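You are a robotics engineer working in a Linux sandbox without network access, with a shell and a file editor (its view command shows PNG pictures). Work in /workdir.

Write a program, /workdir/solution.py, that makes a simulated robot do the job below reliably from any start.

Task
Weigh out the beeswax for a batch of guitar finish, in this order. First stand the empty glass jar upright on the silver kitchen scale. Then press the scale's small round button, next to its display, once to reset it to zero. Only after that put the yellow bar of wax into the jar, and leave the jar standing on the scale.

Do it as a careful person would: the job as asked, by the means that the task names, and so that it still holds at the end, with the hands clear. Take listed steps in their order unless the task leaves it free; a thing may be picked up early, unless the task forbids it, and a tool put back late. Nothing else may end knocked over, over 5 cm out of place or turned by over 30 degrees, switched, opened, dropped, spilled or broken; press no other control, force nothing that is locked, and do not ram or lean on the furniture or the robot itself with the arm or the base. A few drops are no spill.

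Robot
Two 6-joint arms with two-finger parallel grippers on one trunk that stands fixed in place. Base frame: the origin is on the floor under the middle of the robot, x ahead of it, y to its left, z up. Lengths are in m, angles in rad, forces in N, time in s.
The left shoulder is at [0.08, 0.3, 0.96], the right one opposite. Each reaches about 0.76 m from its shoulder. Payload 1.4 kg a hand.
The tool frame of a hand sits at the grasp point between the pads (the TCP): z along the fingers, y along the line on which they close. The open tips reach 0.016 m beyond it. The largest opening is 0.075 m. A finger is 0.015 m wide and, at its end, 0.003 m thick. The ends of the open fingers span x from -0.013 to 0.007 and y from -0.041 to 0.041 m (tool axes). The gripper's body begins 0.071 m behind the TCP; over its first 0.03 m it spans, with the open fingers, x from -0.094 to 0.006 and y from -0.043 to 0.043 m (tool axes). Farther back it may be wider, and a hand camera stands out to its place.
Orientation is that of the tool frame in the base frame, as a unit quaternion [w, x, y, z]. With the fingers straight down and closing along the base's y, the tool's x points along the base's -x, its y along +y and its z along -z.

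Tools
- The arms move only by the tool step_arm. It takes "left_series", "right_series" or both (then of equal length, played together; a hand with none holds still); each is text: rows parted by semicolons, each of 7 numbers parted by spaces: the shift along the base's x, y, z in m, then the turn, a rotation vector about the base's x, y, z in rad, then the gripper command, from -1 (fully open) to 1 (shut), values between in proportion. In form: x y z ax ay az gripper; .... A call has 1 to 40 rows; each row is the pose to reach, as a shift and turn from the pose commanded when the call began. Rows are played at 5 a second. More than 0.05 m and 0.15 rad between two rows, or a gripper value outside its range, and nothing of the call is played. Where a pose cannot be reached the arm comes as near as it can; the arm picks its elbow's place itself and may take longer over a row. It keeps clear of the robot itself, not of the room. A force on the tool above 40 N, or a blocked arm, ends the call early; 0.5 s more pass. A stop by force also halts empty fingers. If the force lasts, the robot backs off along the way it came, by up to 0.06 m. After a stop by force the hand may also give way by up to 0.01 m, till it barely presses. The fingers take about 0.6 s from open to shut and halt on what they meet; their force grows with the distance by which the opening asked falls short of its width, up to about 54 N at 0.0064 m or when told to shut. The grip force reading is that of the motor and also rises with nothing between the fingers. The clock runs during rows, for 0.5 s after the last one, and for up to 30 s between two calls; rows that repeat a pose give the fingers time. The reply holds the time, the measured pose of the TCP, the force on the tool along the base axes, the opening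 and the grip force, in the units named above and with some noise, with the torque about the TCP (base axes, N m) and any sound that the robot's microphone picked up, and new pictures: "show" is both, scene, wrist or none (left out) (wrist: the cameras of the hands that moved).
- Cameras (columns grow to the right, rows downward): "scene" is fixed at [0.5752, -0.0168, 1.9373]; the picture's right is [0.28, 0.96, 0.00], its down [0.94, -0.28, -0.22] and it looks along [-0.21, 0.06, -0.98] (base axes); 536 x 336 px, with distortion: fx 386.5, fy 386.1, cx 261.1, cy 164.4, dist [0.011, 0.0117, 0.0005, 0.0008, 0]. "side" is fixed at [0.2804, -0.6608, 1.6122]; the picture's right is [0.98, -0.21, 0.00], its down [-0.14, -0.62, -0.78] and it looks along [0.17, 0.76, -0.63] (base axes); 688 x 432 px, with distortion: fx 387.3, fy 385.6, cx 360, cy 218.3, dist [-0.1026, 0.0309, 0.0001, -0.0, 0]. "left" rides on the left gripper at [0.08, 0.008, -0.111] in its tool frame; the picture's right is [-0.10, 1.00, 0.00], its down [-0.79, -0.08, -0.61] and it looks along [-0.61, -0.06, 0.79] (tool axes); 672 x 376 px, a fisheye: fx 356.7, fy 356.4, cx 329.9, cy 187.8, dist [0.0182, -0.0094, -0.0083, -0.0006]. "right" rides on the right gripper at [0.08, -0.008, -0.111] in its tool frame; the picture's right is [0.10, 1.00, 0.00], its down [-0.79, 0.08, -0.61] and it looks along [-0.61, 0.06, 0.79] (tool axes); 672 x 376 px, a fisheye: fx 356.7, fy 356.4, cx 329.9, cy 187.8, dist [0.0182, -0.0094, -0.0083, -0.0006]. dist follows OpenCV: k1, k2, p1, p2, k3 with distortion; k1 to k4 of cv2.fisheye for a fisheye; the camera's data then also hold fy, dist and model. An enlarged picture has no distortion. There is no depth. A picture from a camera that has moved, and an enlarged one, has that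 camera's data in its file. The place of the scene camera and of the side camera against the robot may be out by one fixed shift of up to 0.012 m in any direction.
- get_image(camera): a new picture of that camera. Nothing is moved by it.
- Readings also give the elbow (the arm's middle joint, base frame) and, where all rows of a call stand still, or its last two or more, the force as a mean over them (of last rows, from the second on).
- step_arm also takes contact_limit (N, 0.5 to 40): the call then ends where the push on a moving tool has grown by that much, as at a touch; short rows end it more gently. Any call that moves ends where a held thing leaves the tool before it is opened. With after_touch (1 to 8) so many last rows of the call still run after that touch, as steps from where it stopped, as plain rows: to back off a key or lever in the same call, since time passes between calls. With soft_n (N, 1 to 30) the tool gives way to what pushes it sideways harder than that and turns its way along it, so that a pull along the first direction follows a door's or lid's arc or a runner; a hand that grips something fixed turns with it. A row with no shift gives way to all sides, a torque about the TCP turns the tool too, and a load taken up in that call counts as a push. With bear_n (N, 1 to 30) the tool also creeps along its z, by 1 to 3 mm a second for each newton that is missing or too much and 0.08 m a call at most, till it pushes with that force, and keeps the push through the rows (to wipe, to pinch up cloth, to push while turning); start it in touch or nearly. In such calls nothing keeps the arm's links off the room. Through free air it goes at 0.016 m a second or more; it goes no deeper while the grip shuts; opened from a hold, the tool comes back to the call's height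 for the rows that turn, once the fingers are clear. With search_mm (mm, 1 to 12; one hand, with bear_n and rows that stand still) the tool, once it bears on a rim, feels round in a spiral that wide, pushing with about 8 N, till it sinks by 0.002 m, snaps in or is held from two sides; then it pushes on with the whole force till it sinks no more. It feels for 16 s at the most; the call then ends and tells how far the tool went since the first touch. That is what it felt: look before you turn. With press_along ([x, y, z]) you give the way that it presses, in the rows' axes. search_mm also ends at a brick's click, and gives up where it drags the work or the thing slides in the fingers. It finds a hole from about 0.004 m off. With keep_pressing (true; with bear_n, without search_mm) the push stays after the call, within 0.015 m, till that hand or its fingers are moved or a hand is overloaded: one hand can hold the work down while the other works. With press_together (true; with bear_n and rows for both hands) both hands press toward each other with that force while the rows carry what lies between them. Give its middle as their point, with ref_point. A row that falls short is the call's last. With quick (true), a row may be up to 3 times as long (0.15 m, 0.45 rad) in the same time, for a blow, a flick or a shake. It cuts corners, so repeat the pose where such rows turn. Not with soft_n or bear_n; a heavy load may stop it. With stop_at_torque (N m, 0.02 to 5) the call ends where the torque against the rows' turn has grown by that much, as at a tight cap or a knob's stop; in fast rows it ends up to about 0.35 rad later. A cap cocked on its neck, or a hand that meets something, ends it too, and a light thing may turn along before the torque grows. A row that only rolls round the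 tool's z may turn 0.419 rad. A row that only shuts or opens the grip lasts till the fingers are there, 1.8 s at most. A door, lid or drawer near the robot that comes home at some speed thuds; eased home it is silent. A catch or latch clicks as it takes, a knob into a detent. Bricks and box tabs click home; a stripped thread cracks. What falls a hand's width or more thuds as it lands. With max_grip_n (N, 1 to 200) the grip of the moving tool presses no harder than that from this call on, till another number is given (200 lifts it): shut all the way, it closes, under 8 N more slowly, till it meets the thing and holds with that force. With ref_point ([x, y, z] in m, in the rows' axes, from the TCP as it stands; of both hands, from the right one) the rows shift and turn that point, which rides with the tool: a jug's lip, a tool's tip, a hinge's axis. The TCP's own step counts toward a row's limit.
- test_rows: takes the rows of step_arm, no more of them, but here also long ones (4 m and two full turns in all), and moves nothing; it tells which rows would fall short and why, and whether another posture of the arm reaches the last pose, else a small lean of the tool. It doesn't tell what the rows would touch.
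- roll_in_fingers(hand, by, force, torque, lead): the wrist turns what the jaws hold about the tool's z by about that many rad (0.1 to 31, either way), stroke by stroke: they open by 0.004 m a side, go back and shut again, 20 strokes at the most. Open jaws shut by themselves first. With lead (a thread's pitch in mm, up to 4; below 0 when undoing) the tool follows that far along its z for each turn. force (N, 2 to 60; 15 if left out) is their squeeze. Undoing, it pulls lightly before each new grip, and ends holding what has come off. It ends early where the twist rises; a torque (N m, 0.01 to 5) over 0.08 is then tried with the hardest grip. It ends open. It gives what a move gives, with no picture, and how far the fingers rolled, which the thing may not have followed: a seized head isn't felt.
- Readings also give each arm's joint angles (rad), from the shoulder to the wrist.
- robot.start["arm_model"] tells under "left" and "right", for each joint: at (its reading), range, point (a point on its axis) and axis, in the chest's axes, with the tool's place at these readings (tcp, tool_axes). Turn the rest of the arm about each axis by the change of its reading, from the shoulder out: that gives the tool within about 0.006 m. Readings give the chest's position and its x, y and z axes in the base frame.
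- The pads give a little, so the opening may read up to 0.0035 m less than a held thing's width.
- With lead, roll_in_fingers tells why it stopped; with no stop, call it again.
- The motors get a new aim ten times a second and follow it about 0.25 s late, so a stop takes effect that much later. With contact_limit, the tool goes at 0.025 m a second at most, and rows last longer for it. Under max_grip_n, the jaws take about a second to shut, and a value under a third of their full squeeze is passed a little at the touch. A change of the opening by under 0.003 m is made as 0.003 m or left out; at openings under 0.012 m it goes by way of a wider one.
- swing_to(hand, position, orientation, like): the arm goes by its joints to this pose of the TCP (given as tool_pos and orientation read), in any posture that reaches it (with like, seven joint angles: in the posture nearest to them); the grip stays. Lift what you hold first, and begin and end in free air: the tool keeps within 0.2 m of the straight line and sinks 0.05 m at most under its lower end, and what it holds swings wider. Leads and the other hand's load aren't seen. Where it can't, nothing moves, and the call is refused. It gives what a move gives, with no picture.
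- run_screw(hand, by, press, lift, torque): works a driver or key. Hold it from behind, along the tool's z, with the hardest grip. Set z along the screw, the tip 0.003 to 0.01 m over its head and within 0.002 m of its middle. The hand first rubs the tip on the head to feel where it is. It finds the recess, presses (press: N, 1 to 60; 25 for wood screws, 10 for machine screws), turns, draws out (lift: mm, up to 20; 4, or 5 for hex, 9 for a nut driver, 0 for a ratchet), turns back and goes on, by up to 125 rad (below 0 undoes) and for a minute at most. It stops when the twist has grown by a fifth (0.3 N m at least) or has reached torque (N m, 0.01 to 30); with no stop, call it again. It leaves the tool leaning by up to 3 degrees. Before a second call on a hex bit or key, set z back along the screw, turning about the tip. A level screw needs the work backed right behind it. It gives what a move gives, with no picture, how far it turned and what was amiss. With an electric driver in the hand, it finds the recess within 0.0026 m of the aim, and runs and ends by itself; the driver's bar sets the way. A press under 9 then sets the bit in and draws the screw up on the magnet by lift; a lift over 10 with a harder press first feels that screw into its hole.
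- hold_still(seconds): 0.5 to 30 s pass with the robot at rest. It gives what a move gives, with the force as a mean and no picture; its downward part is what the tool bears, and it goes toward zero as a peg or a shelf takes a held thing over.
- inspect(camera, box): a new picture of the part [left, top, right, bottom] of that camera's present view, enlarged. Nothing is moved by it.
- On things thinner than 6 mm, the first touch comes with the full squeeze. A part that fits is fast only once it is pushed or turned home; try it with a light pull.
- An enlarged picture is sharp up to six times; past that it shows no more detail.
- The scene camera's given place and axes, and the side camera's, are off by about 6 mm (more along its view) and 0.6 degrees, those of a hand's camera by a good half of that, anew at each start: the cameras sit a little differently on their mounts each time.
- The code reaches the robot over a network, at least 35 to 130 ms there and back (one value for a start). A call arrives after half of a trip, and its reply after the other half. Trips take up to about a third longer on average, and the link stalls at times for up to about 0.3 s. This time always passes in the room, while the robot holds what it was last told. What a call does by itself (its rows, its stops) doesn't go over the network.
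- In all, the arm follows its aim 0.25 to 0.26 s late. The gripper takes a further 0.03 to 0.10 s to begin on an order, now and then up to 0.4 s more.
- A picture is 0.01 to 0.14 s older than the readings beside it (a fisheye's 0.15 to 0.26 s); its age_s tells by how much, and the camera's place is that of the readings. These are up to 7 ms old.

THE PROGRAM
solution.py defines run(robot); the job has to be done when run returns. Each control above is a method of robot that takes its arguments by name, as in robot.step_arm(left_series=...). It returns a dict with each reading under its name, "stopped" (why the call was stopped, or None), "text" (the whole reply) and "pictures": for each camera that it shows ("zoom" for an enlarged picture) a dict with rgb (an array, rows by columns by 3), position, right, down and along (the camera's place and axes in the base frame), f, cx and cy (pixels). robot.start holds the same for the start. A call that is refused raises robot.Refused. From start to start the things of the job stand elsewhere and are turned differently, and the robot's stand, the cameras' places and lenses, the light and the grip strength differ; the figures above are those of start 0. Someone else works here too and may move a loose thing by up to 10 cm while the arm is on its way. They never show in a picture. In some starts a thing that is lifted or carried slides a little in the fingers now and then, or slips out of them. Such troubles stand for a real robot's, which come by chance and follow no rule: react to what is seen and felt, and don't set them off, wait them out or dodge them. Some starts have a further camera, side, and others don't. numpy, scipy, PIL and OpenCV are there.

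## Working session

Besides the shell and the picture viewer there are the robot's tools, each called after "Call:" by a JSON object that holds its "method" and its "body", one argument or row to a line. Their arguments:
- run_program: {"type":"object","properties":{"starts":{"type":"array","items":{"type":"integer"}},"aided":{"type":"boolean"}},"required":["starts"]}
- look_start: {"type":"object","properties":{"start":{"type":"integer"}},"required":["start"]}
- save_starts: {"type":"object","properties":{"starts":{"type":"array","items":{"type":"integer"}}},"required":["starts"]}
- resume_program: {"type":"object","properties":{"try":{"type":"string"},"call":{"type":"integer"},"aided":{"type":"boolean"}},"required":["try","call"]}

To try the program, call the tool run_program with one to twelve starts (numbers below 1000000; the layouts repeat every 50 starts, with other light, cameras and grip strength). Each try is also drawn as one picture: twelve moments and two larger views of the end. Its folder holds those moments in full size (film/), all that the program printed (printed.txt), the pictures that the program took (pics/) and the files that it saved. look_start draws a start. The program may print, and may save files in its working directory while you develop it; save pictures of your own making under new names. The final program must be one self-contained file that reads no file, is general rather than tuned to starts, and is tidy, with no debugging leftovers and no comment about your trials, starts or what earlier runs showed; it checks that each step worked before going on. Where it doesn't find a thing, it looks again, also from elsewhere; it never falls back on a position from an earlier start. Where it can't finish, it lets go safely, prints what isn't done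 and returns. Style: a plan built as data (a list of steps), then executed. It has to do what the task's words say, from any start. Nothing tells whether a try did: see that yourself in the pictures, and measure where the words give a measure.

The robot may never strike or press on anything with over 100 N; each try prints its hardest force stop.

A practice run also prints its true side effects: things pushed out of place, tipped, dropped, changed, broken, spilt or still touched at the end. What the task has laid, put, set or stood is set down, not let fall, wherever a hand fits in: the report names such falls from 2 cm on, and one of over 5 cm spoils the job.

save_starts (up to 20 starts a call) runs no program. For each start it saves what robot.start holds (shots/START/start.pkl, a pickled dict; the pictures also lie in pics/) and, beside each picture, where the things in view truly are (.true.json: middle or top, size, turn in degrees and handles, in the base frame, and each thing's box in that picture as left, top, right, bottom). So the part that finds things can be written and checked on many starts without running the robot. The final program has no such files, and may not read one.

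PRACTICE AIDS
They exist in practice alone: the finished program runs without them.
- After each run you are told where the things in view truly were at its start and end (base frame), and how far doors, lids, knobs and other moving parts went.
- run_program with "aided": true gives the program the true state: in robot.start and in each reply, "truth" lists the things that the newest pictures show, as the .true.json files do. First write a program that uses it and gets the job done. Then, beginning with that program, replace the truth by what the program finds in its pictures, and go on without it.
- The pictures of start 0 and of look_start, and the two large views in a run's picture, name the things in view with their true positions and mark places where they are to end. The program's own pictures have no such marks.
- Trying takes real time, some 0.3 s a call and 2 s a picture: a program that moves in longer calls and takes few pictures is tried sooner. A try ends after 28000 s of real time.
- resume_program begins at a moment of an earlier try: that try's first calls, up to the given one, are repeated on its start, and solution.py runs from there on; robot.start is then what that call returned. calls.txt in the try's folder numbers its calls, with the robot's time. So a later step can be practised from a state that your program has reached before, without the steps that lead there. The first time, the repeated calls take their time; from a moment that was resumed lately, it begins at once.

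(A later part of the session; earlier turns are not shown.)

```bash
cd /workdir; cat dev/parts/60_plan.py; cat dev/devlog.py dev/ed.py dev/build.sh
```

```text
# ------------------------------------------------------------------------------ planning

LEAST_ROOM, LEAST_GAP, TRAVEL_GAP = 0.05, 0.0025, 0.014

# Ways to take a thing, as tool poses in its frame: where to close, and how it then sits in the jaws.
Grasps = namedtuple("Grasps", "takes holds costs width opening")
# Poses to put a thing in, the height at which it is brought there, and how much the jaws then open.
Goals = namedtuple("Goals", "poses costs hover release")
Carry = namedtuple("Carry", "cost hand take hold width opening")


def hand_shape(opening):
    """Balls (middles in the tool frame, radii) that cover the fingers, the gripper and its camera."""
    parts = [(finger_corners(side, opening, np.linspace(0, 0.068, 14)), 0.0) for side in (-1, 1)]
    parts += [(grid([-0.075, -0.045, -0.012], [-0.03, 0.03], [-0.078]), 0.028),
              (grid([-0.044], [0], [-0.12, -0.17]), 0.045), (grid([0.01, 0.05, 0.089], [0], [-0.122]), 0.022)]
    return np.vstack([p for p, _ in parts]), np.concatenate([np.full(len(p), r) for p, r in parts])


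def scale_distance(points):
    return box_distance(points + 0.02 * UP, np.append(SCALE_HALF, 0.02))


def jar_distance(points):
    section = np.stack([norm(points[..., :2], axis=-1) - JAR_BORE, points[..., 2]], -1)
    half = np.array([JAR_RADIUS - JAR_BORE, JAR_HEIGHT]) / 2
    return box_distance(section - half, half)


def wax_distance(points):
    return box_distance(points, WAX_HALF - 0.0005)


Thing = namedtuple("Thing", "find follow haunts middle radius distance surface")
THINGS = {
    "scale": Thing(find_scale, None, (0, -0.25, 0.25), np.zeros(3), 0.14, scale_distance, None),
    "jar": Thing(find_jar, follow_jar, (0.25, 0, -0.25), JAR_HEIGHT / 2 * UP, 0.07, jar_distance,
                 np.vstack([ring(JAR_RADIUS, 12)[0] + z * UP for z in (0, JAR_HEIGHT)])),
    "wax": Thing(find_wax, follow_wax, (-0.25, 0, 0.25), np.zeros(3), 0.05, wax_distance,
                 grid(span(1, 0.125), [-1, 0, 1], [-1, 1]) * (WAX_HALF - 0.001)),
}


class Scene:
    """Where the things were last seen, and what the arms can do among them."""

    def __init__(self, model, bench_spots):
        self.model, self.poses = model, {}
        outline = cv2.convexHull(np.float32(bench_spots))
        spots = grid(np.arange(0.3, 0.62, 0.025), span(0.45, 0.025))
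        inside = np.array([cv2.pointPolygonTest(outline, tuple(spot), True) for spot in spots])
        safe = (inside > 0.02) & (norm(spots[:, None] - bench_spots, axis=2).min(1) < 0.05)
        self.spots, self.spot_room = spots[safe], inside[safe]

    def floor(self, xy):
        """The height of what a thing would stand on."""
        points = np.column_stack([xy, np.full(len(xy), BENCH)])
        on_scale = "scale" in self.poses and scale_distance(apply(inv(self.poses["scale"]), points)) < 0
        return np.where(on_scale, PLATE, points[:, 2])

    def distance(self, points, without):
        """From points to the nearest thing, leaving one out."""
        return np.min([THINGS[name].distance(apply(inv(T), points))
                       for name, T in self.poses.items() if name != without], 0, initial=1)

    def gap(self, tools, shape, without=None):
        points = apply(tools, shape[0])
        return (np.minimum(self.distance(points, without), points[..., 2] - BENCH) - shape[1]).min(-1)

    def strain(self, hand, tools, opening, without=None):
        """How awkward tool poses are: infinite where they're out of reach or would touch something."""
        room, cost = self.model.joints(hand, tools)[1], np.full(len(tools), np.inf)
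        fits = room > LEAST_ROOM
        gap = np.maximum(self.gap(tools[fits], hand_shape(opening), without), 1e-6)
        cost[fits] = np.where(gap > LEAST_GAP, 0.04 / room[fits] + 0.002 / gap, np.inf)
        return cost

    def free_spots(self, name):
        """Places on the bench to put a thing for a while, with a cost for being cramped."""
        apart = self.distance(np.column_stack([self.spots, np.full(len(self.spots), PLATE)]), name)
        free = apart > 0.055
        return self.spots[free], 0.04 / self.spot_room[free] + 0.04 / apart[free]

    def best_pair(self, hand, name, holds, costs, width, goals):
        """The cheapest (cost, hold's number, goal's number) for putting a thing down."""
        totals, best = np.add.outer(costs, goals.costs), (np.inf, 0, 0)
        order = np.argsort(totals, axis=None)
        for first in range(0, len(order), 3000):
            i, j = np.unravel_index(order[first:first + 3000], totals.shape)
            if totals[i[0], j[0]] >= best[0] - 0.3:
                break
            cost = totals[i, j] + self.strain(hand, goals.poses[j] @ holds[i], min(width + goals.release, OPEN), name)
            best = min(best, (cost.min(), i[cost.argmin()], j[cost.argmin()]))
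        return best

    def best_carry(self, name, families, choices):
        """The best way to take a thing so that it can go to the first possible choice of goals."""
        for goals in choices:
            carries = []
            for hand, grasps in itertools.product(SIDE, families):
                tools = self.poses[name] @ grasps.takes.reshape(-1, 4, 4)
                costs = grasps.costs + self.strain(hand, tools, grasps.opening).reshape(grasps.costs.shape)
                cost, i, _ = self.best_pair(hand, name, grasps.holds, costs.min(1), grasps.width, goals)
                carries.append(Carry(cost, hand, grasps.takes[i, costs[i].argmin()], grasps.holds[i], *grasps[3:]))
            carry = min(carries, key=lambda c: c.cost)
            if np.isfinite(carry.cost):
                return carry
        raise Setback(f"no hand can reach the {name} where it is")

    def rise(self, hand, T, height):
        """A path straight up from a pose. Where reach runs out, it bends toward the shoulder."""
        pivot, share = place_of(T), np.linspace(0, 1, 13)
        axis = unit(np.cross(place_of(T) - shoulder(hand), UP))
        paths = [turn(axis, lean * share, pivot) @ shift(np.outer(share, height * UP) - pivot) @ T
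                 for lean in np.arange(0, 0.7, 0.03)]
        return max(paths, key=lambda path: min(self.model.joints(hand, path[3:])[1].min(), 0.8 * LEAST_ROOM))

    def route(self, hand, start, goal, shape, without):
        """A clear path between two poses: straight if possible, else in an arch."""
        a, b = self.model.joints(hand, np.array([start, goal]))[0]
        share = np.linspace(0, 1, 41)[:, None]
        across, arch = a + (b - a) * (1 - np.cos(np.pi * share)) / 2, np.sin(np.pi * share) * np.eye(6)[1]
        paths = [straight(start, goal, 41)]
        paths += [self.model.true_pose(hand, across - lift * arch) for lift in (0, 0.05, 0.1, 0.2, 0.3, 0.45, 0.6)]
        gaps = [min(self.gap(path[2:-2], shape, without).min(), TRAVEL_GAP)
                if self.model.joints(hand, path[2:])[1].min() > 0.02 else -1 for path in paths]
        note("route", 1000 * np.array(gaps))
        if max(gaps) < LEAST_GAP:
            raise Setback("the way is blocked")
        return paths[np.argmax(gaps)][1:]


def jar_grasps():
    """Pinches of the wall, with the part of the fingers that crosses the rim centred on the jar."""
    heading, side, lean = grid(np.arange(0, 2 * np.pi, 0.35), [-1, 1], np.arange(0.3, 1.26, 0.05)).T
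    back, front = np.tan(lean), np.tan(0.73 - lean)
    tip = 0.011 * (np.cos(lean) - np.sin(lean) * front)
    depth = np.maximum((0.028 - tip) / (back + front), 0.013)
    corner = np.column_stack([(depth * (back - front) - tip) / 2, side * JAR_BORE, JAR_HEIGHT - depth])
    holds = turn(UP, heading) @ aim(corner, 0, lean) @ shift(-TIP)
    return [Grasps(holds[:, None], holds, (lean ** 4)[:, None], 0.006, 0.03)]


def jar_goals(scene):
    """Near the middle of the plate; failing that, on the bench where the other hand can take over."""
    def standing(places, costs):
        number, heading = grid(np.arange(len(places)), np.arange(24)).T
        return Goals(turn(UP, heading * np.pi / 12, places[number]), costs[number], PLATE + 0.018, 0.02)

    offsets = grid(span(0.021, 0.007), span(0.021, 0.007), [0])
    offsets = offsets[norm(offsets, axis=1) < 0.023]
    plate = apply(scene.poses["scale"], offsets)
    filler = min(map(shoulder, SIDE), key=lambda at: norm(at - place_of(scene.poses["wax"])))
    stretch = np.maximum(norm((plate - filler)[:, :2], axis=1) - 0.53, 0)
    spots, cramped = scene.free_spots("jar")
    spots = np.column_stack([spots, scene.floor(spots)])
    taker = min(map(shoulder, SIDE), key=lambda at: norm(at - plate[0]))
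    return [standing(plate, (norm(offsets, axis=1) / 0.02) ** 2 + (stretch / 0.04) ** 2),
            standing(spots, cramped + 30 * np.maximum(norm(spots - taker, axis=1), 0.5))]


def wax_grasps(wax):
    """Pinches of the bar from above, across either level axis; the jaws may close a little askew."""
    upright = np.abs(wax[2, :3]).argmax()
    up, families = np.eye(3)[upright] * np.sign(wax[2, upright]), []
    for axis in sorted({0, 1, 2} - {upright}):
        axes = np.column_stack([np.cross(np.eye(3)[axis], up), np.eye(3)[axis], up])
        half = WAX_HALF @ np.abs(axes)
        depths = [0.012, 0.016] if upright == 0 else [0.016, 0.021]
        heading, lean, along, depth = grid([0, np.pi], span(1.12, 0.08), span(1, 0.5) * (half[0] - 0.01), depths).T
        tip = np.column_stack([along, 0 * along, half[2] - depth + 0.0055 * np.abs(np.sin(lean))])
        opening = min(2 * half[1] + 0.028, OPEN)
        skews = span(0.42, 0.14) if axis > 0 else np.zeros(1)
        takes = np.stack([pose(axes, (0, 0, 0)) @ turn(UP, heading) @ aim(tip, skew, lean) @ shift(-TIP * UP)
                          for skew in skews], 1)
        costs = (along / 0.02) ** 2 + 0.02 / depth + [4, 0.5, 0][axis]
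        families.append(Grasps(takes, takes[:, len(skews) // 2], np.add.outer(costs, (skews / 0.16) ** 2),
                               2 * half[1], opening))
    return families


def wax_goals(scene):
    """On end in the jar; failing that, on end on the bench; failing that, flat within easy reach."""
    def either_way_up(poses, costs, *rest):
        return Goals(np.vstack([poses, poses @ turn(Y, np.pi)]), np.tile(costs, 2), *rest)

    spots, cramped = scene.free_spots("wax")
    number, step = grid(np.arange(len(spots)), np.arange(36)).T
    xy, heading = spots[number], step * np.pi / 18
    hand = min(SIDE, key=lambda h: norm(shoulder(h) - place_of(scene.poses["wax"])))
    out = xy - shoulder(hand)[:2]
    facing = heading + np.pi * (np.cos(heading - heading_of(out)) < 0)

    on_end = lying(0, heading, xy, scene.floor)
    retake = scene.strain(hand, aim(place_of(on_end) + 0.035 * UP, facing, 0.95), 0.05, "wax")
    flat = lying(2, heading, xy, scene.floor)
    unhandy = 10 * np.abs(norm(out, axis=1) - 0.42) + 8 * np.sin(heading - heading_of(out)) ** 2
    choices = [either_way_up(on_end, cramped[number] + retake, BENCH + WAX_HALF[0] + 0.025, 0.024),
               either_way_up(flat, cramped[number] + unhandy, BENCH + WAX_HALF[2] + 0.035, 0.024)]

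    if abs(scene.poses["wax"][2, 0]) > 0.9:
        heading, aside, fall = grid(span(np.pi, np.pi / 18), span(0.006, 0.003), np.arange(0.001, 0.04, 0.003)).T
        inside = lying(0, heading, scene.poses["jar"][:2, 3] + aside[:, None] * level(heading)[:, :2],
                       lambda _: PLATE + JAR_FLOOR + fall)
        choices.insert(0, either_way_up(inside, (aside / 0.008) ** 2 + 150 * fall + 2 * (fall > 0.017),
                                        PLATE + JAR_HEIGHT + WAX_HALF[0] + 0.02, 0.007))
    return choices


def button_press(scene):
    """The hand that gets at the button best, and its pose in the scale's frame as it touches."""
    heading, lean = grid(span(np.pi, 0.2), np.arange(0.3, 1.0, 0.05)).T
    presses = aim(BUTTON_AT - 0.002 * level(heading), heading, lean) @ shift(-TIP)
    costs = {hand: scene.strain(hand, shift(0.02 * UP) @ scene.poses["scale"] @ presses, 0) + lean / 2
             + scene.strain(hand, shift(0.002 * UP) @ scene.poses["scale"] @ presses, 0) for hand in SIDE}
    hand = min(SIDE, key=lambda h: costs[h].min())
    if np.isinf(costs[hand].min()):
        raise Setback("no hand can reach the button")
    return hand, presses[costs[hand].argmin()]


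"""Development harness: logs the program's notes and the truth to files."""
import pickle,numpy as np,time,traceback
import sol
np.set_printoptions(precision=1,suppress=True,linewidth=220)
NAMES=dict(scale='kitchen scale',jar='brush jar',wax='beeswax bar')
class Spy:
    def __init__(s,robot): s.r=robot; s.start=robot.start; s.Refused=robot.Refused; s.truth={}; s.n=0
    def __getattr__(s,k):
        def f(**kw):
            s.n+=1; r=getattr(s.r,k)(**kw)
            for t in r.get('truth',None) or []: s.truth[t['name']]=t
            return r
        return f
def short(T): return f"{sol.place_of(T)*1000}"
def run(robot,main=None):
    spy=Spy(robot); f=open('log.txt','w'); pk=open('log.pkl','wb')
    def note(kind,*a):
        if kind=='call':
            r,orders,opt=a; s=f"t={r['clock']}"
            for h in orders:
                T=sol.read_pose(r,h); e=(sol.solve(h,T)[0]-orders[h][-1])*1000
                s+=f" {h[0]} n{len(orders[h])} {short(T)} dq{e} F{np.array(r.get(h+'_mean force',r[h+'_wrist_force']))} w{r[h+'_grip_width']*1000:.1f} g{r[h+'_finger_force']}"
            extra={k:v for k,v in r.items() if not k.startswith(('left','right','chest')) and k not in('clock','text','pictures','truth','stopped')}
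            s+=f" {opt or ''} {r['stopped'] or ''} {extra or ''}"
            a=({k:v for k,v in r.items() if k!='pictures'},orders,opt)
        elif kind=='shots': s=' '.join(x.camera for x in a[0]); a=([tuple(x) for x in a[0]],)
        elif kind in('spot','held'):
            t=spy.truth.get(NAMES[a[0]]); T=a[3]; mid=sol.apply(T,sol.THINGS[a[0]].middle)
            s=f"{a[0]} {a[2] if kind=='spot' else ''} {'ok' if a[4] else 'NO'} at {mid*1000} moved {sol.difference(a[1],T)*([1000]*3+[57.3]*3)} up {np.degrees(np.arccos(np.abs(T[2,:3]).max().clip(0,1))):.1f}"
            if t: s+=f" | err {(mid-t['centre'])*1000} tilt {t.get('tilt')} foot {t.get('foot_top_z')}"
        elif kind=='carry': s=f"{a[0].hand} cost {a[0].cost:.1f} w {a[0].width}"; a=(tuple(a[0]),)
        elif kind=='goal': s=f"{short(a[0])} {a[1:]}"
        elif kind=='press': s=f"{a[0]*1000:.1f} {a[1]*1000} {spy.truth.get('kitchen scale tare button',{}).get('now')}"
        elif kind in('model',): s=''
        elif kind=='display': s=str(a[1:])
        elif kind=='calibration': s=f"{a[0]} {a[1]:.2f}"
        else:
            with np.printoptions(precision=3): s=' '.join(str(np.round(x,3) if isinstance(x,float) else x) for x in a)
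            if kind=='settle': s=str(a[0])
        print(f"[{spy.n}] {kind} {s}",file=f,flush=True); pickle.dump((kind,spy.n,a,dict(spy.truth)),pk); pk.flush()
    sol.note=note
    pickle.dump(('start',0,(robot.start,),{}),pk)
    try: (main or sol.run)(spy)
    except Exception: traceback.print_exc(file=f); f.flush(); raise
def sub(p,a,b):
    p='/workdir/dev/parts/'+p; s=open(p).read(); assert s.count(a)==1,(p,a,s.count(a)); open(p,'w').write(s.replace(a,b))
def between(p,a,b,new):
    p='/workdir/dev/parts/'+p; s=open(p).read(); i=s.index(a); j=s.index(b,i); open(p,'w').write(s[:i]+new+s[j:])
G,V,C,F,R,P,J='10_geometry.py','20_view.py','30_calib.py','40_find.py','50_rig.py','60_plan.py','70_job.py'
cd /workdir/dev; cat parts/*.py > sol.py; cat >> sol.py <<'F'

def note(*a):
    pass
F
```

```bash
cd /workdir; cat dev/parts/10_geometry.py dev/parts/20_view.py
```

```text
"""Weigh out beeswax: jar onto the scale, tare once, wax into the jar.

The robot first calibrates its arms and cameras on the grain of the bench. The jar is wider than the
gripper opens, so it is carried by its wall. The bar only fits into the jar lengthwise, so it is
stood on end on the bench, taken again by its top and lowered in.

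Poses are 4 x 4 matrices in the base frame, and most functions also take whole stacks of them.
Lengths are in m, angles in rad, forces in N.
"""
import itertools
from collections import Counter, defaultdict, namedtuple

import cv2
import numpy as np
from numpy.linalg import inv, norm
from scipy.optimize import least_squares
from scipy.spatial.transform import Rotation

# ------------------------------------------------------------------------------ the things

BENCH, PLATE, PLATE_THICKNESS = 0.900, 0.918, 0.004

# The jar's frame lies in the middle of its underside, the bar's in its centre.
JAR_RADIUS, JAR_BORE, JAR_HEIGHT, JAR_FLOOR = 0.038, 0.0345, 0.110, 0.003
WAX_HALF, WAX_ROUNDING = np.array([0.035, 0.0225, 0.0125]), 0.0055

# The scale's frame lies in the middle of its plate, with x pointing away from the display.
SCALE_HALF, SCALE_CORNER = np.array([0.110, 0.085]), 0.020
DISPLAY_AT, DISPLAY_HALF = np.array([-0.086, 0.0, 0.0]), np.array([0.012, 0.030])
BUTTON_AT, BUTTON_RADIUS = np.array([-0.086, -0.055, 0.003]), 0.009


class Setback(Exception):
    """An attempt didn't work out; the step may look again and retry."""


# ------------------------------------------------------------------------------ geometry

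X, Y, UP = np.eye(3)


def unit(v):
    return v / np.maximum(norm(v, axis=-1, keepdims=True), 1e-12)


def rot(vector):
    return Rotation.from_rotvec(vector).as_matrix()


def rotvec(matrix):
    return Rotation.from_matrix(matrix).as_rotvec()


def pose(axes, place):
    T = np.zeros(np.broadcast_shapes(np.shape(axes)[:-2], np.shape(place)[:-1]) + (4, 4))
    T[..., :3, :3], T[..., :3, 3], T[..., 3, 3] = axes, place, 1
    return T


def axes_of(T):
    return T[..., :3, :3]


def place_of(T):
    return T[..., :3, 3]


def turn(axis, angle, place=(0, 0, 0)):
    return pose(rot(np.multiply.outer(angle, axis)), place)


def shift(by):
    return pose(np.eye(3), by)


def nudged(T, by):
    """The pose moved by a shift and a rotation vector, both in the base's axes."""
    return pose(rot(by[..., 3:]) @ axes_of(T), place_of(T) + by[..., :3])


def difference(A, B):
    """The shift and the rotation vector that take pose A to pose B."""
    return np.concatenate([place_of(B) - place_of(A), rotvec(axes_of(B) @ inv(axes_of(A)))], -1)


def apply(T, points):
    if np.ndim(points) == 1:
        return axes_of(T) @ points + place_of(T)
    return points @ axes_of(T).swapaxes(-1, -2) + place_of(T)[..., None, :]


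def level(heading):
    return np.stack([np.cos(heading), np.sin(heading), np.zeros_like(heading)], -1)


def heading_of(v):
    return np.arctan2(v[..., 1], v[..., 0])


def aim(place, heading, lean, roll=0.0):
    """A tool pose whose fingers point `lean` away from straight down, toward `heading`."""
    return turn(UP, heading, place) @ turn(Y, np.pi - lean) @ turn(UP, roll)


def grid(*axes):
    return np.stack(np.meshgrid(*axes, indexing="ij"), -1).reshape(-1, len(axes))


def span(half, step):
    count = int(round(half / step))
    return np.arange(-count, count + 1) * step


def box_distance(points, half, rounding=0.0):
    """Signed distance from a box that is centred on the origin."""
    d = np.abs(points) - half + rounding
    return norm(np.maximum(d, 0), axis=-1) + np.minimum(d.max(-1), 0) - rounding


def soften(errors, tolerance):
    """Residuals whose squares grow only slowly beyond the tolerance."""
    size = np.maximum(norm(errors, axis=-1, keepdims=True), 1e-12)
    return (errors / size * np.sqrt(np.log1p((size / tolerance) ** 2))).ravel()


# ------------------------------------------------------------------------------ kinematics

SIDE = {"left": 1, "right": -1}
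JOINT_LOW = np.array([-2.58, -1.536, 0.035, -1.536, 0.035, -2.059])
JOINT_HIGH = np.array([3.02, 2.059, 3.054, 1.536, 3.107, 2.059])
UPPER_ARM, FOREARM, WRIST = 0.264, np.array([-0.06, 0.0, 0.245]), 0.074
SHOULDER_OUT, HAND = 0.02, np.array([0.044, 0.0, 0.1665])
OPEN = 0.075
TIP = np.array([0.006, 0.0, 0.016])  # where the fingers' straight edges end, in the tool frame


def shoulder(hand):
    return np.array([0.06, 0.3 * SIDE[hand], 0.96])


def frames(hand, q):
    """The frames of the six joints, and last of the tool."""
    s, q = SIDE[hand], np.transpose(q)
    links = [turn(UP, -s * q[0], shoulder(hand)), turn(Y, q[1], SHOULDER_OUT * X),
             turn(Y, q[2], UPPER_ARM * UP), turn(Y, q[3], FOREARM),
             turn(X, -s * (q[4] - np.pi / 2), WRIST * UP), turn(UP, -s * q[5]), shift(HAND)]
    return list(itertools.accumulate(links, np.matmul))


def solve(hand, T):
    """Joint angles for a tool pose, and how much farther the arm could stretch."""
    s, forearm = SIDE[hand], norm(FOREARM)
    wrist = apply(T, -HAND) - shoulder(hand)
    yaw = heading_of(wrist)
    R = np.moveaxis(turn(UP, -yaw) @ T, (-2, -1), (0, 1))
    pitch = np.arctan2(R[0, 2], R[2, 2]) % (2 * np.pi)
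    out = norm(wrist[..., :2], axis=-1) - SHOULDER_OUT - WRIST * np.sin(pitch)
    up = wrist[..., 2] - WRIST * np.cos(pitch)
    cosine = (out ** 2 + up ** 2 - UPPER_ARM ** 2 - forearm ** 2) / (2 * UPPER_ARM * forearm)
    bend = np.arccos(np.clip(cosine, -1, 0.995))
    lift = np.arctan2(out, up) - np.arctan2(np.sin(bend), UPPER_ARM / forearm + np.cos(bend))
    elbow = bend + np.arctan2(-FOREARM[0], FOREARM[2])
    q = [-s * yaw, lift, elbow, pitch - lift - elbow,
         np.pi / 2 + s * np.arcsin(np.clip(R[1, 2], -1, 1)), -s * np.arctan2(R[1, 0], R[1, 1])]
    return np.transpose(q), UPPER_ARM + forearm - np.hypot(out, up)


def levers(hand, q):
    """The lever with which the hand's weight turns each joint."""
    F = frames(hand, q)
    weight = apply(F[5], 0.08 * UP)
    return np.transpose([np.cross(weight - place_of(joint), axes_of(joint) @ axis)[..., 2]
                         for joint, axis in zip(F, [UP, Y, Y, Y, -SIDE[hand] * X, UP])])


def finger_corners(side, opening, back):
    """The corners of a finger's cross-sections, `back` behind its tip, in the tool frame."""
    width = np.interp(back, [0, 0.045, 0.057, 0.068], [0.011, 0.051, 0.066, 0.099])
    thickness = np.interp(back, [0, 0.028, 0.07], [0.003, 0.0075, 0.023])
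    return np.vstack([TIP + np.column_stack([-a * width, side * (opening / 2 + b * thickness), -back])
                      for a in (0, 1) for b in (0, 1)])


def read_pose(reply, hand):
    w, x, y, z = reply[f"{hand}_orientation"]
    return pose(Rotation.from_quat([x, y, z, w]).as_matrix(), reply[f"{hand}_tool_pos"])


# ------------------------------------------------------------------------------ pictures

Shot = namedtuple("Shot", "camera picture joints")


def given_pose(picture):
    axes = np.column_stack([picture[k] for k in ("right", "down", "along")])
    return pose(rot(rotvec(axes)), picture["position"])


def blurred(image, sigma):
    return cv2.GaussianBlur(image, (0, 0), sigma)


def sample(image, pixels):
    pixels = np.clip(pixels, -9999, 9999).astype(np.float32)
    return cv2.remap(image, pixels[..., 0], pixels[..., 1], cv2.INTER_LINEAR)


class View:
    """An enlarged (and so undistorted) picture with the pose of its camera."""

    def __init__(self, picture, T):
        self.rgb, self.T, self.eye = np.asarray(picture["rgb"], np.float32), T, place_of(T)
        self.focal, self.centre = picture["f"], np.array([picture["cx"], picture["cy"]])
        self._slopes = {}

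    def project(self, points):
        d = (points - self.eye) @ axes_of(self.T)
        return d[..., :2] / np.maximum(d[..., 2:], 1e-3) * self.focal + self.centre

    def rays(self, pixels):
        xy = (np.reshape(pixels, (-1, 2)) - self.centre) / self.focal
        return unit(np.column_stack([xy, np.ones(len(xy))])) @ axes_of(self.T).T

    def density(self, point):
        """Pixels per metre at a point."""
        return self.focal / norm(point - self.eye)

    def unfold(self, image, corner, across, down, size):
        """A flat patch of the room seen square on; `across` and `down` are one pixel's steps."""
        square = grid([0, size[0]], [0, size[1]])
        d = (corner + square @ [across, down] - self.eye) @ axes_of(self.T)
        seen = d[:, :2] / d[:, 2:] * self.focal + self.centre
        mapping = cv2.getPerspectiveTransform(np.float32(square), np.float32(seen))
        return cv2.warpPerspective(image, mapping, size, flags=cv2.INTER_LINEAR | cv2.WARP_INVERSE_MAP)

    def edge_strength(self, points, tangents, blur, faint):
        """From 0 to 1 for each point: how clearly an edge runs through it along its tangent."""
        blur = round(max(blur, 0.8), 1)
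        if blur not in self._slopes:
            self._slopes[blur] = np.gradient(blurred(np.log(self.rgb + 30), blur) * np.float32(blur), axis=(1, 0))
        at = self.project(points)
        way = unit(self.project(points + 1e-4 * tangents) - at).astype(np.float32)
        du, dv = (sample(slope, at) for slope in self._slopes[blur])
        across = norm(du * way[..., 1:] - dv * way[..., :1], axis=-1)
        along = norm(du * way[..., :1] + dv * way[..., 1:], axis=-1)
        return np.maximum(across - 2 * along, 0) / (across + faint)


def land(eyes, rays, height):
    """Where rays reach a height."""
    return eyes + rays * (height - eyes[..., 2:]) / rays[..., 2:]


def climb(score, start, steps, rounds=4):
    """Climb to the nearest peak of a score that rates many candidates at once."""
    best, moves = np.asarray(start, float), grid(*[[0, -s, s] for s in steps])
    for _ in range(rounds):
        for _ in range(8):
            scores = score(best + moves)
            best = best + moves[scores.argmax()]
            if scores.argmax() == 0:
                break
        moves = moves / 2
    return best, scores.max()


def peaks(score, candidates, count, apart):
    """The best candidates whose places lie some way apart."""
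    parts = np.array_split(candidates, len(candidates) // 1000 + 1)
    scores, found = np.concatenate([score(part) for part in parts]), []
    while len(found) < count and scores.max() > -np.inf:
        found.append(candidates[scores.argmax()])
        scores[norm(candidates[:, :2] - found[-1][:2], axis=1) < apart] = -np.inf
    return found
```

```bash
cd /workdir; cat dev/parts/30_calib.py dev/parts/40_find.py; ls; ls runs | tail -30; cat dev/sb.sh dev/rl.py dev/r5.py
```

```text
# ------------------------------------------------------------------------------ self-calibration

SAG = np.array([0.0, 0.025, 0.005, 0.032, 0.1, 0.0])  # each joint's give per metre of lever
BACKLASH = np.array([0.0021, 0, 0, 0, 0, 0.0006])

# Likely sizes of a camera's errors: its shift and turn, then its arm's, then the joints' offsets.
FIXED_ERRORS = np.array([0.005, 0.005, 0.01] + [0.006] * 3)
ARM_ERRORS = np.array([0.004] * 6 + [0.012, 0.005, 0.003, 0.003, 0.02, 0.005] + [0.008] * 3 + [0.04] * 3)

CHART_CORNER, CHART_STEP, CHART_SIZE = np.array([0.25, -0.55, BENCH]), 0.001, (750, 1150)
PATCH = 24


class Calibration:
    """Converts between what the robot reads and where its hands and cameras truly are."""

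    def __init__(self, mounts, errors=()):
        self.mounts, self.errors = mounts, defaultdict(lambda: 0 * ARM_ERRORS, errors)

    def _base(self, hand):
        return nudged(shift(shoulder(hand)), self.errors[hand][6:12]) @ shift(-shoulder(hand))

    def _bend(self, hand, q):
        return self.errors[hand][12:] + SAG * levers(hand, q)

    def true_pose(self, hand, joints):
        return self._base(hand) @ frames(hand, joints + self._bend(hand, joints))[-1]

    def joints(self, hand, T):
        """The readings for a true pose, and how far inside the arm's range they are."""
        q, stretch = solve(hand, inv(self._base(hand)) @ T)
        both = np.array([q - self._bend(hand, q), q])
        room = np.minimum(both - JOINT_LOW, JOINT_HIGH - both).min((0, -1))
        return both[0], np.minimum(room, 10 * stretch)

    def camera_pose(self, camera, picture, joints):
        seat = nudged(np.eye(4), self.errors[camera][:6])
        if camera in SIDE:
            return self.true_pose(camera, joints) @ self.mounts[camera] @ seat
        return given_pose(picture) @ seat

    def view(self, shot):
        return View(shot.picture, self.camera_pose(*shot))


def chart(view):
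    """The bench's fine grain as seen from straight above, and where the view shows it."""
    def unfold(image):
        return view.unfold(np.float32(image), CHART_CORNER, CHART_STEP * X, CHART_STEP * Y, CHART_SIZE)

    grey = view.rgb.mean(2)
    steep = view.rays(grid(*map(np.arange, grey.shape))[:, ::-1])[:, 2].reshape(grey.shape) < -0.3
    shown = unfold(steep & (blurred(grey, 3) > 60)) > 0.99
    light = np.log(unfold(grey) + 30)
    grain = blurred(light, 0.8) - blurred(light, 3)
    return shown * grain / np.sqrt(blurred(grain ** 2, 4) + 0.005 ** 2), shown


def window(image, row, column, half):
    return image[row - half:row + half, column - half:column + half]


def locate_patch(patch, area):
    """The offset (columns, rows) of a patch from the middle of an area, or None if it's unclear."""
    fit = cv2.matchTemplate(area, patch, cv2.TM_CCORR)
    _, top, _, (u, v) = cv2.minMaxLoc(fit)
    if min(u, v) == 0 or max(u, v) == len(fit) - 1 or top <= 0.15 * np.sum(patch ** 2):
        return None
    before, after = fit[[v, v - 1], [u - 1, u]], fit[[v, v + 1], [u + 1, u]]
    cv2.circle(fit, (u, v), 6, 0, -1)
    if fit.max() > 0.7 * top:
        return None
    return [u, v] + (after - before) / (4 * top - 2 * (after + before) + 1e-6) - len(fit) // 2


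def match_grain(views, reach):
    """Spots of the bench that two views share: the views' numbers and the spot in each one's frame."""
    charts, numbers, spots = [chart(view) for view in views], [], []
    edge = PATCH + reach
    for column, row in grid(*[np.arange(edge, size - edge, 32) for size in CHART_SIZE]):
        seeing = [k for k, (_, shown) in enumerate(charts) if window(shown, row, column, PATCH).all()]
        spot = CHART_CORNER + CHART_STEP * np.array([column, row, 0])
        for first, other in itertools.product(seeing[:1], seeing[1:]):
            offset = locate_patch(window(charts[first][0], row, column, PATCH),
                                  window(charts[other][0], row, column, edge))
            if offset is not None:
                numbers.append([first, other])
                spots.append([apply(inv(views[first].T), spot),
                              apply(inv(views[other].T), spot + CHART_STEP * np.append(offset, 0))])
    return np.reshape(numbers, (-1, 2)).astype(int), np.reshape(spots, (-1, 2, 3))


def calibrate(shots, mounts):
    """Fit the errors of arms and cameras so that all shots agree about the grain of the bench.

    Returns the calibration, and the spots that are thereby known to be part of the bench top.
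    """
    cameras = np.array([shot.camera for shot in shots])
    likely = {shot.camera: ARM_ERRORS if shot.camera in SIDE else FIXED_ERRORS for shot in shots}
    owners = np.repeat(list(likely), [len(sizes) for sizes in likely.values()])

    def model(x):
        return Calibration(mounts, {camera: x[owners == camera] * likely[camera] for camera in likely})

    def landings(x):
        guess, T = model(x), np.empty((len(shots), 4, 4))
        for camera in likely:
            own = [shot for shot in shots if shot.camera == camera]
            T[cameras == camera] = guess.camera_pose(camera, own[0].picture, np.array([s.joints for s in own]))
        return land(place_of(T)[numbers], np.einsum("nkij,nkj->nki", axes_of(T)[numbers], spots), BENCH)[..., :2]

    def residuals(x, tolerance):
        return np.append(soften(np.diff(landings(x), axis=1), tolerance), x)

    x, lost = np.zeros(len(owners)), list(SIDE)
    for wrist in [(0, 0, 0), *grid([1.5, -1.5], [1, -1], [0])]:
        for hand in lost:
            x[owners == hand] = np.append(np.zeros(len(ARM_ERRORS) - 3), wrist)
        for reach, tolerances in ((64, (0.02, 0.005, 0.0015)), (32, (0.005, 0.001)), (10, (0.0005,))):
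            numbers, spots = match_grain([model(x).view(shot) for shot in shots], reach)
            for tolerance in tolerances:
                x = least_squares(residuals, x, args=(tolerance,), ftol=1e-4, max_nfev=15).x
        met = landings(x)
        agreed = norm(met[:, 0] - met[:, 1], axis=1) < 0.001
        sound = np.bincount(numbers[agreed].ravel(), minlength=len(shots)) >= 8
        lost = [hand for hand in SIDE if sound[cameras == hand].mean() < 0.6]
        note("calibration", len(numbers), 1000 * np.median(norm(met[:, 0] - met[:, 1], axis=1)), np.bincount(numbers[agreed].ravel()), x)
        if not lost:
            confirmed, counts = np.unique(met[agreed, 0], axis=0, return_counts=True)
            return model(x), confirmed[counts >= 2]
    raise Setback("the cameras don't agree about the bench")


# ------------------------------------------------------------------------------ finding things
#
# Each finder takes views, a guessed pose and how far from it to search. It returns the pose that
# fits best, and whether the views clearly show the thing there.

def ring(radius, count):
    """Points and tangents of a level circle."""
    out = level(np.arange(count) * 2 * np.pi / count)
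    return radius * out, np.cross(UP, out)


def rectangle(half, corner, count):
    """Points and tangents of a level rectangle's sides, without its corners."""
    out, along = (np.repeat(v, count, 0) for v in ring(1, 4))
    half = np.append(half, 0)
    return out * half + along * (half - corner) * np.tile(np.linspace(-1, 1, count), 4)[:, None], along


def scale_edges(view, candidates, blur, count):
    """How clearly the plate, the display and the button show, for each (x, y, heading)."""
    parts = [rectangle(SCALE_HALF, SCALE_CORNER, 2 * count), rectangle(DISPLAY_HALF, 0.003, count),
             ring(BUTTON_RADIUS, 2 * count)]
    places = [-0.001 * UP, DISPLAY_AT, BUTTON_AT - 0.0015 * UP]
    T = turn(UP, candidates[:, 2], candidates * (X + Y) + PLATE * UP)
    points = apply(T, np.vstack([part[0] + place for part, place in zip(parts, places)]))
    tangents = np.vstack([part[1] for part in parts]) @ axes_of(T).swapaxes(1, 2)
    facing = np.sum(np.cross(tangents, UP) * (view.eye - points), -1) > 0
    points[:, :8 * count, 2] -= PLATE_THICKNESS * facing[:, :8 * count]
    return view.edge_strength(points, tangents, blur, 0.05).mean(1)


def jar_edges(view, T, blur, count):
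    """How clearly the rim, the foot and the sides of the jar show, for each pose."""
    out, along = ring(1, 4 * count)
    circles = [JAR_RADIUS * out + JAR_HEIGHT * UP, JAR_BORE * out + JAR_HEIGHT * UP,
               (JAR_RADIUS - 0.001) * out, (JAR_BORE - 0.0005) * out + JAR_FLOOR * UP]
    eye = apply(inv(T), view.eye)
    spread = np.arccos(JAR_RADIUS / np.maximum(norm(eye[:, :2], axis=1), JAR_RADIUS))
    rungs = np.outer(np.linspace(0.1, 0.9, 2 * count), JAR_HEIGHT * UP)
    sides = [JAR_RADIUS * level(heading_of(eye) + s * spread)[:, None] + rungs for s in (-1, 1)]
    points = np.concatenate([apply(T, part) for part in circles + sides], 1)
    tangents = np.vstack([along] * 4 + [UP] * 4 * count) @ axes_of(T).swapaxes(1, 2)
    return view.edge_strength(points, tangents, blur, 0.015).mean(1)


def fit_edges(views, edges, candidates, steps, near, coarse):
    """Refine the best few candidates from a coarse blur (in m) to a fine one."""
    def score(blur, count, pool=np.mean):
        return lambda c: pool([edges(view, c, blur * view.density(near), count) for view in views], 0)

    starts = peaks(score(coarse, 3), candidates, 8, 4 * coarse)
    best = max((climb(score(0.0015, 6), start, steps, 2) for start in starts), key=lambda fit: fit[1])[0]
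    best = climb(score(0.0005, 12), best, np.divide(steps, 3), 3)[0]
    note("edges", best, [edges(view, best[None], 0.0005 * view.density(near), 12)[0].round(2).item() for view in views])
    return best, score(0.0005, 12, np.max)(best[None])[0]


def find_scale(views, guess, reach, floor):
    spins = span(np.pi if reach > 0.03 else 0.3, 0.15)
    candidates = [*guess[:2, 3], heading_of(guess[:, 0])] + grid(span(reach, 0.012), span(reach, 0.012), spins)
    (x, y, heading), clarity = fit_edges(views, scale_edges, candidates, [0.003, 0.003, 0.03], place_of(guess), 0.005)
    return turn(UP, heading, (x, y, PLATE)), clarity > 0.45


def find_jar(views, guess, reach, floor):
    def standing(xy):
        return shift(np.column_stack([xy, floor(xy)]))

    candidates = guess[:2, 3] + grid(span(reach, 0.004), span(reach, 0.004))
    best, clarity = fit_edges(views, lambda view, xy, *detail: jar_edges(view, standing(xy), *detail),
                              candidates, [0.002, 0.002], place_of(guess), 0.002)
    return standing(best[None])[0], clarity > 0.3


def yellow(view):
    red, green, blue = np.moveaxis(blurred(view.rgb, 1), 2, 0) + 8
    return (green ** 2 > 1.2 * red * blue) & (green > 1.4 * blue) & (red > 0.9 * green) & (red > 40)


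def wax_outlines(views, near, reach):
    """For each view that shows a yellow patch near a point: the rays along the patch's outline."""
    outlines = []
    for view in views:
        patches = cv2.findContours(np.uint8(yellow(view)), cv2.RETR_EXTERNAL, cv2.CHAIN_APPROX_NONE)[0]
        density = view.density(near)
        patches = [p for p in patches if cv2.contourArea(p) > (0.015 * density) ** 2
                   and norm(p[:, 0] - view.project(near), axis=1).min() < (1.5 * reach + 0.03) * density]
        if patches:
            outline = max(patches, key=cv2.contourArea)
            outlines.append((view.eye, view.rays(outline[np.linspace(0, len(outline) - 1, 80).astype(int)])))
    return outlines


def fit_wax(outlines, guess, play):
    """The bar's pose whose sides the outline rays graze; rays that hit it may be a finger's outline.

    Also gives the misfit, and the share of grazing rays in the best view.
    """
    def gaps(x):
        T = nudged(guess, x)
        points = [eye + rays[:, None] * (rays @ (place_of(T) - eye) + span(0.044, 0.002)[:, None]).T[..., None]
                  for eye, rays in outlines]
        return box_distance(apply(inv(T), np.array(points)), WAX_HALF, WAX_ROUNDING).min(-1)

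    def residuals(x, tolerance):
        gap = gaps(x).reshape(-1, 1)
        return np.concatenate([soften(gap, tolerance), 3 * soften(np.maximum(gap, 0), 0.006), x / play])

    x = np.zeros(6)
    for tolerance in (0.004, 0.0008):
        fit = least_squares(residuals, x, args=(tolerance,), x_scale=[0.003] * 3 + [0.1] * 3, ftol=1e-3, max_nfev=20)
        x = fit.x
    return nudged(guess, x), fit.cost, np.mean(np.abs(gaps(x)) < 0.0012, 1).max()


def lying(axis, heading, xy, floor):
    """Poses of the bar at rest with one of its axes upright."""
    axes = np.roll(np.eye(3), axis + 1, 1)
    return turn(UP, heading, np.column_stack([xy, floor(xy) + WAX_HALF[axis]])) @ pose(axes, (0, 0, 0))


def find_wax(views, guess, reach, floor):
    outlines = wax_outlines(views, place_of(guess), reach)
    if not outlines:
        return guess, False
    eye, rays = max(outlines, key=lambda o: norm(o[1].std(0)) * norm(o[0] - place_of(guess)))
    xy = land(eye, rays.mean(0)[None], BENCH + 0.02)[:, :2]
    starts = np.vstack([lying(axis, np.arange(3) * np.pi / 3, xy, floor) for axis in range(3)])
    for play, needed in (([1, 1, 1e-5, 1e-4, 1e-4, 9], 0.7), ([1, 1, 0.005, 0.3, 0.3, 9], 0.85)):
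        T, cost, share = min((fit_wax(outlines, start, play) for start in starts), key=lambda fit: fit[1])
        note("wax", place_of(T), cost, share, len(outlines))
        if share > needed:
            alike = [T] + [T @ turn(axis, np.pi) for axis in np.eye(3)]
            return max(alike, key=lambda T: np.sum(axes_of(T) * axes_of(guess))), True
    return T, False


def follow_jar(views, guess, tool):
    """The pose of the jar in a hand, where it may have slid down or swung about the pinch."""
    def score(blur, count):
        def rate(moves):
            T = nudged(guess, np.pad(moves, ((0, 0), (0, 1))))
            return np.mean([jar_edges(view, T, blur * view.density(place_of(tool)), count) for view in views], 0)
        return rate

    slide, swing = grid(span(0.016, 0.002), span(0.6, 0.04)).T
    slid = tool @ turn(Y, swing) @ inv(tool) @ guess @ shift(np.outer(slide, UP))
    moves = difference(guess, slid)[:, :5]
    best = moves[score(0.0015, 6)(moves).argmax()]
    for blur, steps in ((0.001, [0.002] * 3 + [0.02] * 2), (0.0005, [0.001] * 3 + [0.01] * 2)):
        best, clarity = climb(score(blur, 12), best, steps, 2)
    note("follow jar", best, clarity)
    return nudged(guess, np.append(best, 0)), clarity > 0.15


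def follow_wax(views, guess, tool):
    """The pose of the bar in a hand."""
    outlines = wax_outlines(views, place_of(guess), 0)
    if not outlines:
        return guess, False
    T, cost, share = fit_wax(outlines, guess, [0.01] * 3 + [0.2] * 3)
    note("follow wax", difference(guess, T), cost, share, len(outlines))
    return T, share > 0.4


def wax_shows_in(views, jar):
    """Whether a yellow patch lies in the lower part of the jar as seen from two sides."""
    inside = apply(jar, (JAR_FLOOR + WAX_HALF[0]) * UP)
    misses = [norm(np.cross(inside - eye, unit(rays.mean(0)))) for eye, rays in wax_outlines(views, inside, 0)]
    note("inside", np.array(misses))
    return np.sum(np.less(misses, 0.018)) >= 2


def read_display(view, scale):
    """The number on the display with "#" for each sign that isn't a zero, or None if it's illegible."""
    step = 0.0004
    grey = view.unfold(view.rgb.mean(2), apply(scale, DISPLAY_AT + [0.018, 0.036, 0]),
                       -step * scale[:3, 1], -step * scale[:3, 0], (180, 90))
    grey = blurred(grey, 0.7)
    ink, paper = np.percentile(grey[25:65, 40:140], [4, 70])
    contours, nesting = cv2.findContours(np.uint8(grey < (ink + paper) / 2), cv2.RETR_CCOMP, cv2.CHAIN_APPROX_SIMPLE)
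    if paper - ink < 25 or not contours:
        return None
    left, _, width, height = np.transpose([cv2.boundingRect(contour) for contour in contours]) * step
    around = nesting[0, :, 3]
    signs = np.flatnonzero((around < 0) & (np.abs(width - 0.01) < 0.003) & (np.abs(height - 0.015) < 0.003))
    signs = signs[left[signs].argsort()]
    if len(signs) < 2 or abs(left[signs[0]] + (left + width)[signs[-1]] - 180 * step) > 0.007:
        return None
    return "".join("0" if (height[around == k] > 0.009).any() else "#" for k in signs[:-1])


dev
mont.py
pics
runs
shots
solution.py
start0
summ.py
view
004_start4
005_start13
005_start21
005_start4
005_start6
006_start0
006_start10
006_start15
006_start2
006_start3
006_start7
006_start8
006_start9
007_start1
007_start11
007_start14
007_start15
007_start22
007_start25
007_start28
007_start5
008_start0
009_start0
009_start2
010_start0
010_start1
010_start14
010_start3
010_start5
010_start9
# usage: sb.sh run before after
grep -v "shots\|route\|edges\|\] wax \|follow " /workdir/runs/$1/log.txt | sed 's/dq\[[^]]*\] //g; s/  */ /g' | grep -B${2:-12} -A${3:-6} "setback" | cut -c1-190
from t7 import *
import glob
def readlog(path):
    if not path.startswith('/'): path='/workdir/runs/'+path
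    f=open(path+'/log.pkl','rb'); L=[]
    while True:
        try: L.append(pickle.load(f))
        except EOFError: break
    m=None
    for k,n,a,t in L:
        if k=='model': m=Calibration(a[1],a[0]); m.spots=a[2]
    return L,m
def events(L,m,kinds):
    shots=[]
    for k,n,a,t in L:
        if k=='shots': shots=[Shot(*s) for s in a[0]]
        if k in kinds: yield k,n,a,t,shots,[m.view(s) for s in shots]
from rl import *
L,m=readlog(sys.argv[1]); a0,a1=map(int,sys.argv[2:4]); ref=None
np.set_printoptions(formatter={'float':lambda v:f'{v:6.1f}'})
for k,n,a,t in L:
    if k=='call' and a0<=n<=a1:
        for h,o in a[1].items():
            q=np.array(a[0][h+'_joint angles'])[[0,1,3,4,5,6]]; r=solve(h,read_pose(a[0],h))[0]
            if ref is not None: print(n,len(o),'d order',1000*(o[-1]-ref[0])[1:4],'d read',1000*(q-ref[1])[1:4],'read-order',1000*(q-o[-1])[1:4],'cart',(1000*difference(frames(h,o[-1])[-1],read_pose(a[0],h)))[[0,1,2,4]],'F',np.array(a[0][h+'_wrist_force']),'dt %.1f'%(a[0]['clock']-ref[2]))
            ref=o[-1],q,a[0]['clock']
```

```bash
cd /workdir; sh dev/sb.sh 010_start5 14 3; echo ------; sh dev/sb.sh 010_start0 14 3
```

```text
[276] call t=211.5 r n4 [ 497.7 -351.6 989.5] F[10.8 -1.2 4.2] w53.4 g0.1 
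[276] settle [-0.3 0.2 5. -0.3 -0.9 0.1]
[277] call t=212.3 r n1 [ 497.3 -352. 991.8] F[ 6.7 -0.5 2.3] w53.4 g0.0 
[277] settle [ 0.1 0.3 2.7 -0.3 -0.4 -0. ]
[278] call t=213.1 r n1 [ 497.3 -351.6 991.7] F[ 2.3 -0.7 -0.5] w53.4 g0.0 
[278] settle [ 0.2 0.7 2.8 -0.1 -0.5 0. ]
[279] call t=213.9 r n1 [ 498.1 -351.8 993.8] F[ 3.8 -1.1 -0.3] w53.4 g0.0 
[279] settle [-0.5 1.2 0.7 0. -0. 0.2]
[280] call t=215.3 r n4 [ 497.7 -351.9 975.6] F[ 5.6 -1.2 4.2] w53.4 g0.0 
[280] settle [-0. 1.4 -1. 0.2 0.1 0.3]
[281] call t=216.1 r n1 [ 497.8 -350.8 975.7] F[ 4.2 -1.6 2.4] w53.4 g0.0 
[281] settle [-0.1 1. -1.1 0.2 0.1 0.2]
[282] call t=218.7 r n4 [ 497.8 -350.9 975.8] F[ 4.6 -0.7 1. ] w24.5 g30.8 {'max_grip_n': 35} 
[283] call t=220.7 r n7 [ 497.3 -351.9 1013. ] F[ 1.3 -0.9 0.3] w0.0 g0.0 stopped in row 6 (right hand): the held thing left the tool; the commanded pose is now the measured one {'stopped in
[283] setback a move ended early (stopped in row 6 (right hand): the held thing left the tool; the commanded pose is now the measured one)
[284] call t=222.3 r n4 [ 497.2 -352.1 1013. ] F[ 0.6 -0.3 0.3] w37.1 g0.0 {'max_grip_n': 35} 
[285] call t=225.3 r n12 [ 490.6 -351.9 1077.7] F[-1.9 0.7 -2. ] w37.1 g0.1 
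[286] call t=227.6 r n8 [ 267.2 -284. 1171.2] F[ 0.3 -0.1 3.4] w37.1 g0.1 
--
[321] settle [ 0. 0.3 -1.9 -0. 0.3 -0. ]
[322] call t=253.2 r n1 [ 497.5 -354.1 996.3] F[ 5.3 -0.2 2.1] w53.0 g0.1 
[322] settle [-0. 0.2 -1.8 -0.1 0.3 -0. ]
[323] call t=254.1 r n1 [ 497.2 -354.1 996. ] F[ 0.5 0.1 -0.2] w53.0 g0.1 
[323] settle [ 0.3 0.7 -1.5 0.1 0.1 0. ]
[324] call t=254.9 r n1 [ 497.3 -353.9 996.1] F[ 3.1 -0.1 0.7] w53.0 g0.0 
[325] call t=256.3 r n4 [ 498.3 -353.6 972.4] F[ 7.7 -0.9 3. ] w53.0 g0.0 
[325] settle [-0.6 1.2 2.2 0.1 -0.4 0.1]
[326] call t=257.1 r n1 [ 498.3 -353.2 972.3] F[-1.6 0.2 -1.3] w53.0 g0.1 
[326] settle [-0.5 1.2 2.3 0.1 -0.4 0.1]
[327] call t=257.9 r n1 [ 497.6 -353.8 975.1] F[ 5.8 -0.4 2.3] w53.0 g0.0 
[327] settle [ 0. 0.4 -0.5 -0. 0.1 0.1]
[328] call t=260.7 r n4 [ 497.6 -353.3 974.9] F[ 3.5 -0.6 0.9] w24.5 g30.4 {'max_grip_n': 35} 
[329] call t=263.5 r n7 [ 495.8 -353.8 1017.8] F[-0.2 1.4 -0.2] w0.0 g0.1 stopped in row 7 (right hand): the held thing left the tool; the commanded pose is now the measured one {'stopped in
[329] setback a move ended early (stopped in row 7 (right hand): the held thing left the tool; the commanded pose is now the measured one)
[330] call t=265.1 r n4 [ 495.7 -354. 1017.8] F[-0.1 0.3 0. ] w37.1 g0.1 {'max_grip_n': 35} 
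[331] call t=268.1 r n11 [ 490. -353.3 1078.7] F[ 5.1 -0.9 2.7] w37.1 g0.1 
[332] call t=270.3 r n8 [ 266.5 -284.8 1173. ] F[ 0.5 -1.8 2.7] w37.1 g0.0 
------
[307] settle [-0.5 0.1 2.8 0.1 -0.3 0. ]
[311] spot wax 0.015 ok at [ 525.7 -299.2 935. ] moved [ 0.1 -0.1 0. 0. 0. 0. ] up 0.0 | err [-1.3 0.8 0. ] tilt 90 foot [0.9, 0.97]
[312] call t=225.2 r n4 [ 524.6 -300.8 996.1] F[ 5.6 -1.9 3.2] w52.6 g0.0 
[312] settle [ 0.6 -0.2 -1.8 0.1 -0.3 0. ]
[313] call t=226.0 r n1 [ 524.9 -300.7 995.9] F[ 5.5 -0.3 1.3] w52.6 g0.0 
[313] settle [ 0.2 -0.8 -1.6 -0. -0. -0.2]
[314] call t=226.8 r n1 [ 525.2 -300.5 994.2] F[ 9.1 -1.7 3.4] w52.6 g0.2 
[314] settle [-0.1 -0.7 0.1 -0. 0.4 -0.1]
[315] call t=228.2 r n4 [ 525.2 -301.3 975.7] F[ 4.1 -1.1 1.2] w52.6 g0.0 
[315] settle [-0. -1. -1.4 -0.1 0.4 -0.1]
[316] call t=229.0 r n1 [ 525.2 -302. 974.5] F[ 5. -0.5 2.3] w52.6 g0.0 
[316] settle [-0. -1.1 -0.2 -0.1 0.4 -0.1]
[317] call t=231.6 r n4 [ 524.6 -300.9 974.7] F[-0.3 0. 0.4] w24.4 g31.1 {'max_grip_n': 35} 
[318] call t=234.2 r n7 [ 525.6 -299.8 1004.4] F[-0.7 -0.8 0.3] w0.0 g41.5 stopped in row 6 (right hand): the held thing left the tool; the commanded pose is now the measured one {'stopped i
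[318] setback a move ended early (stopped in row 6 (right hand): the held thing left the tool; the commanded pose is now the measured one)
[319] call t=236.0 r n4 [ 525.6 -299.6 1004.3] F[ 0.2 -0.2 0.2] w37.0 g0.0 {'max_grip_n': 35} 
[320] call t=239.2 r n13 [ 524.1 -299.9 1082. ] F[-5.8 0.3 -4.6] w37.0 g0.1 
[321] call t=241.4 r n8 [ 266.5 -276.4 1167.5] F[-0.4 1.2 -2.3] w37.0 g0.0 
```

```bash
cd /workdir; ls runs/010_start5; grep -n "step_arm" runs/010_start5/calls.txt | awk -F: '{print $0}' | cut -c1-200 | sed -n '60,100p'
```

```text
calls.txt
film
film.png
log.pkl
log.txt
pics
printed.txt
solution.py
174:174 124.4 s step_arm
175:175 125.2 s step_arm
176:176 126.0 s step_arm
177:177 127.2 s step_arm
178:178 128.0 s step_arm
179:179 129.1 s step_arm
180:180 134.5 s step_arm
181:181 136.7 s step_arm
182:182 137.7 s step_arm
201:201 148.6 s step_arm
206:206 151.1 s step_arm
207:207 151.9 s step_arm
212:212 155.0 s step_arm
213:213 156.4 s step_arm
214:214 157.2 s step_arm
215:215 159.6 s step_arm
216:216 161.7 s step_arm
217:217 162.7 s step_arm
218:218 163.4 s step_arm
223:223 170.1 s step_arm
224:224 170.9 s step_arm
232:232 173.1 s step_arm
233:233 173.8 s step_arm
234:234 175.1 s step_arm
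235:235 175.9 s step_arm
236:236 177.1 s step_arm
237:237 177.9 s step_arm
242:242 179.9 s step_arm
243:243 184.9 s step_arm
244:244 189.6 s step_arm
245:245 190.5 s step_arm
265:265 203.9 s step_arm
266:266 204.7 s step_arm
271:271 208.0 s step_arm
276:276 211.5 s step_arm
277:277 212.3 s step_arm
278:278 213.1 s step_arm
279:279 213.9 s step_arm
280:280 215.3 s step_arm
281:281 216.1 s step_arm
282:282 218.7 s step_arm
```

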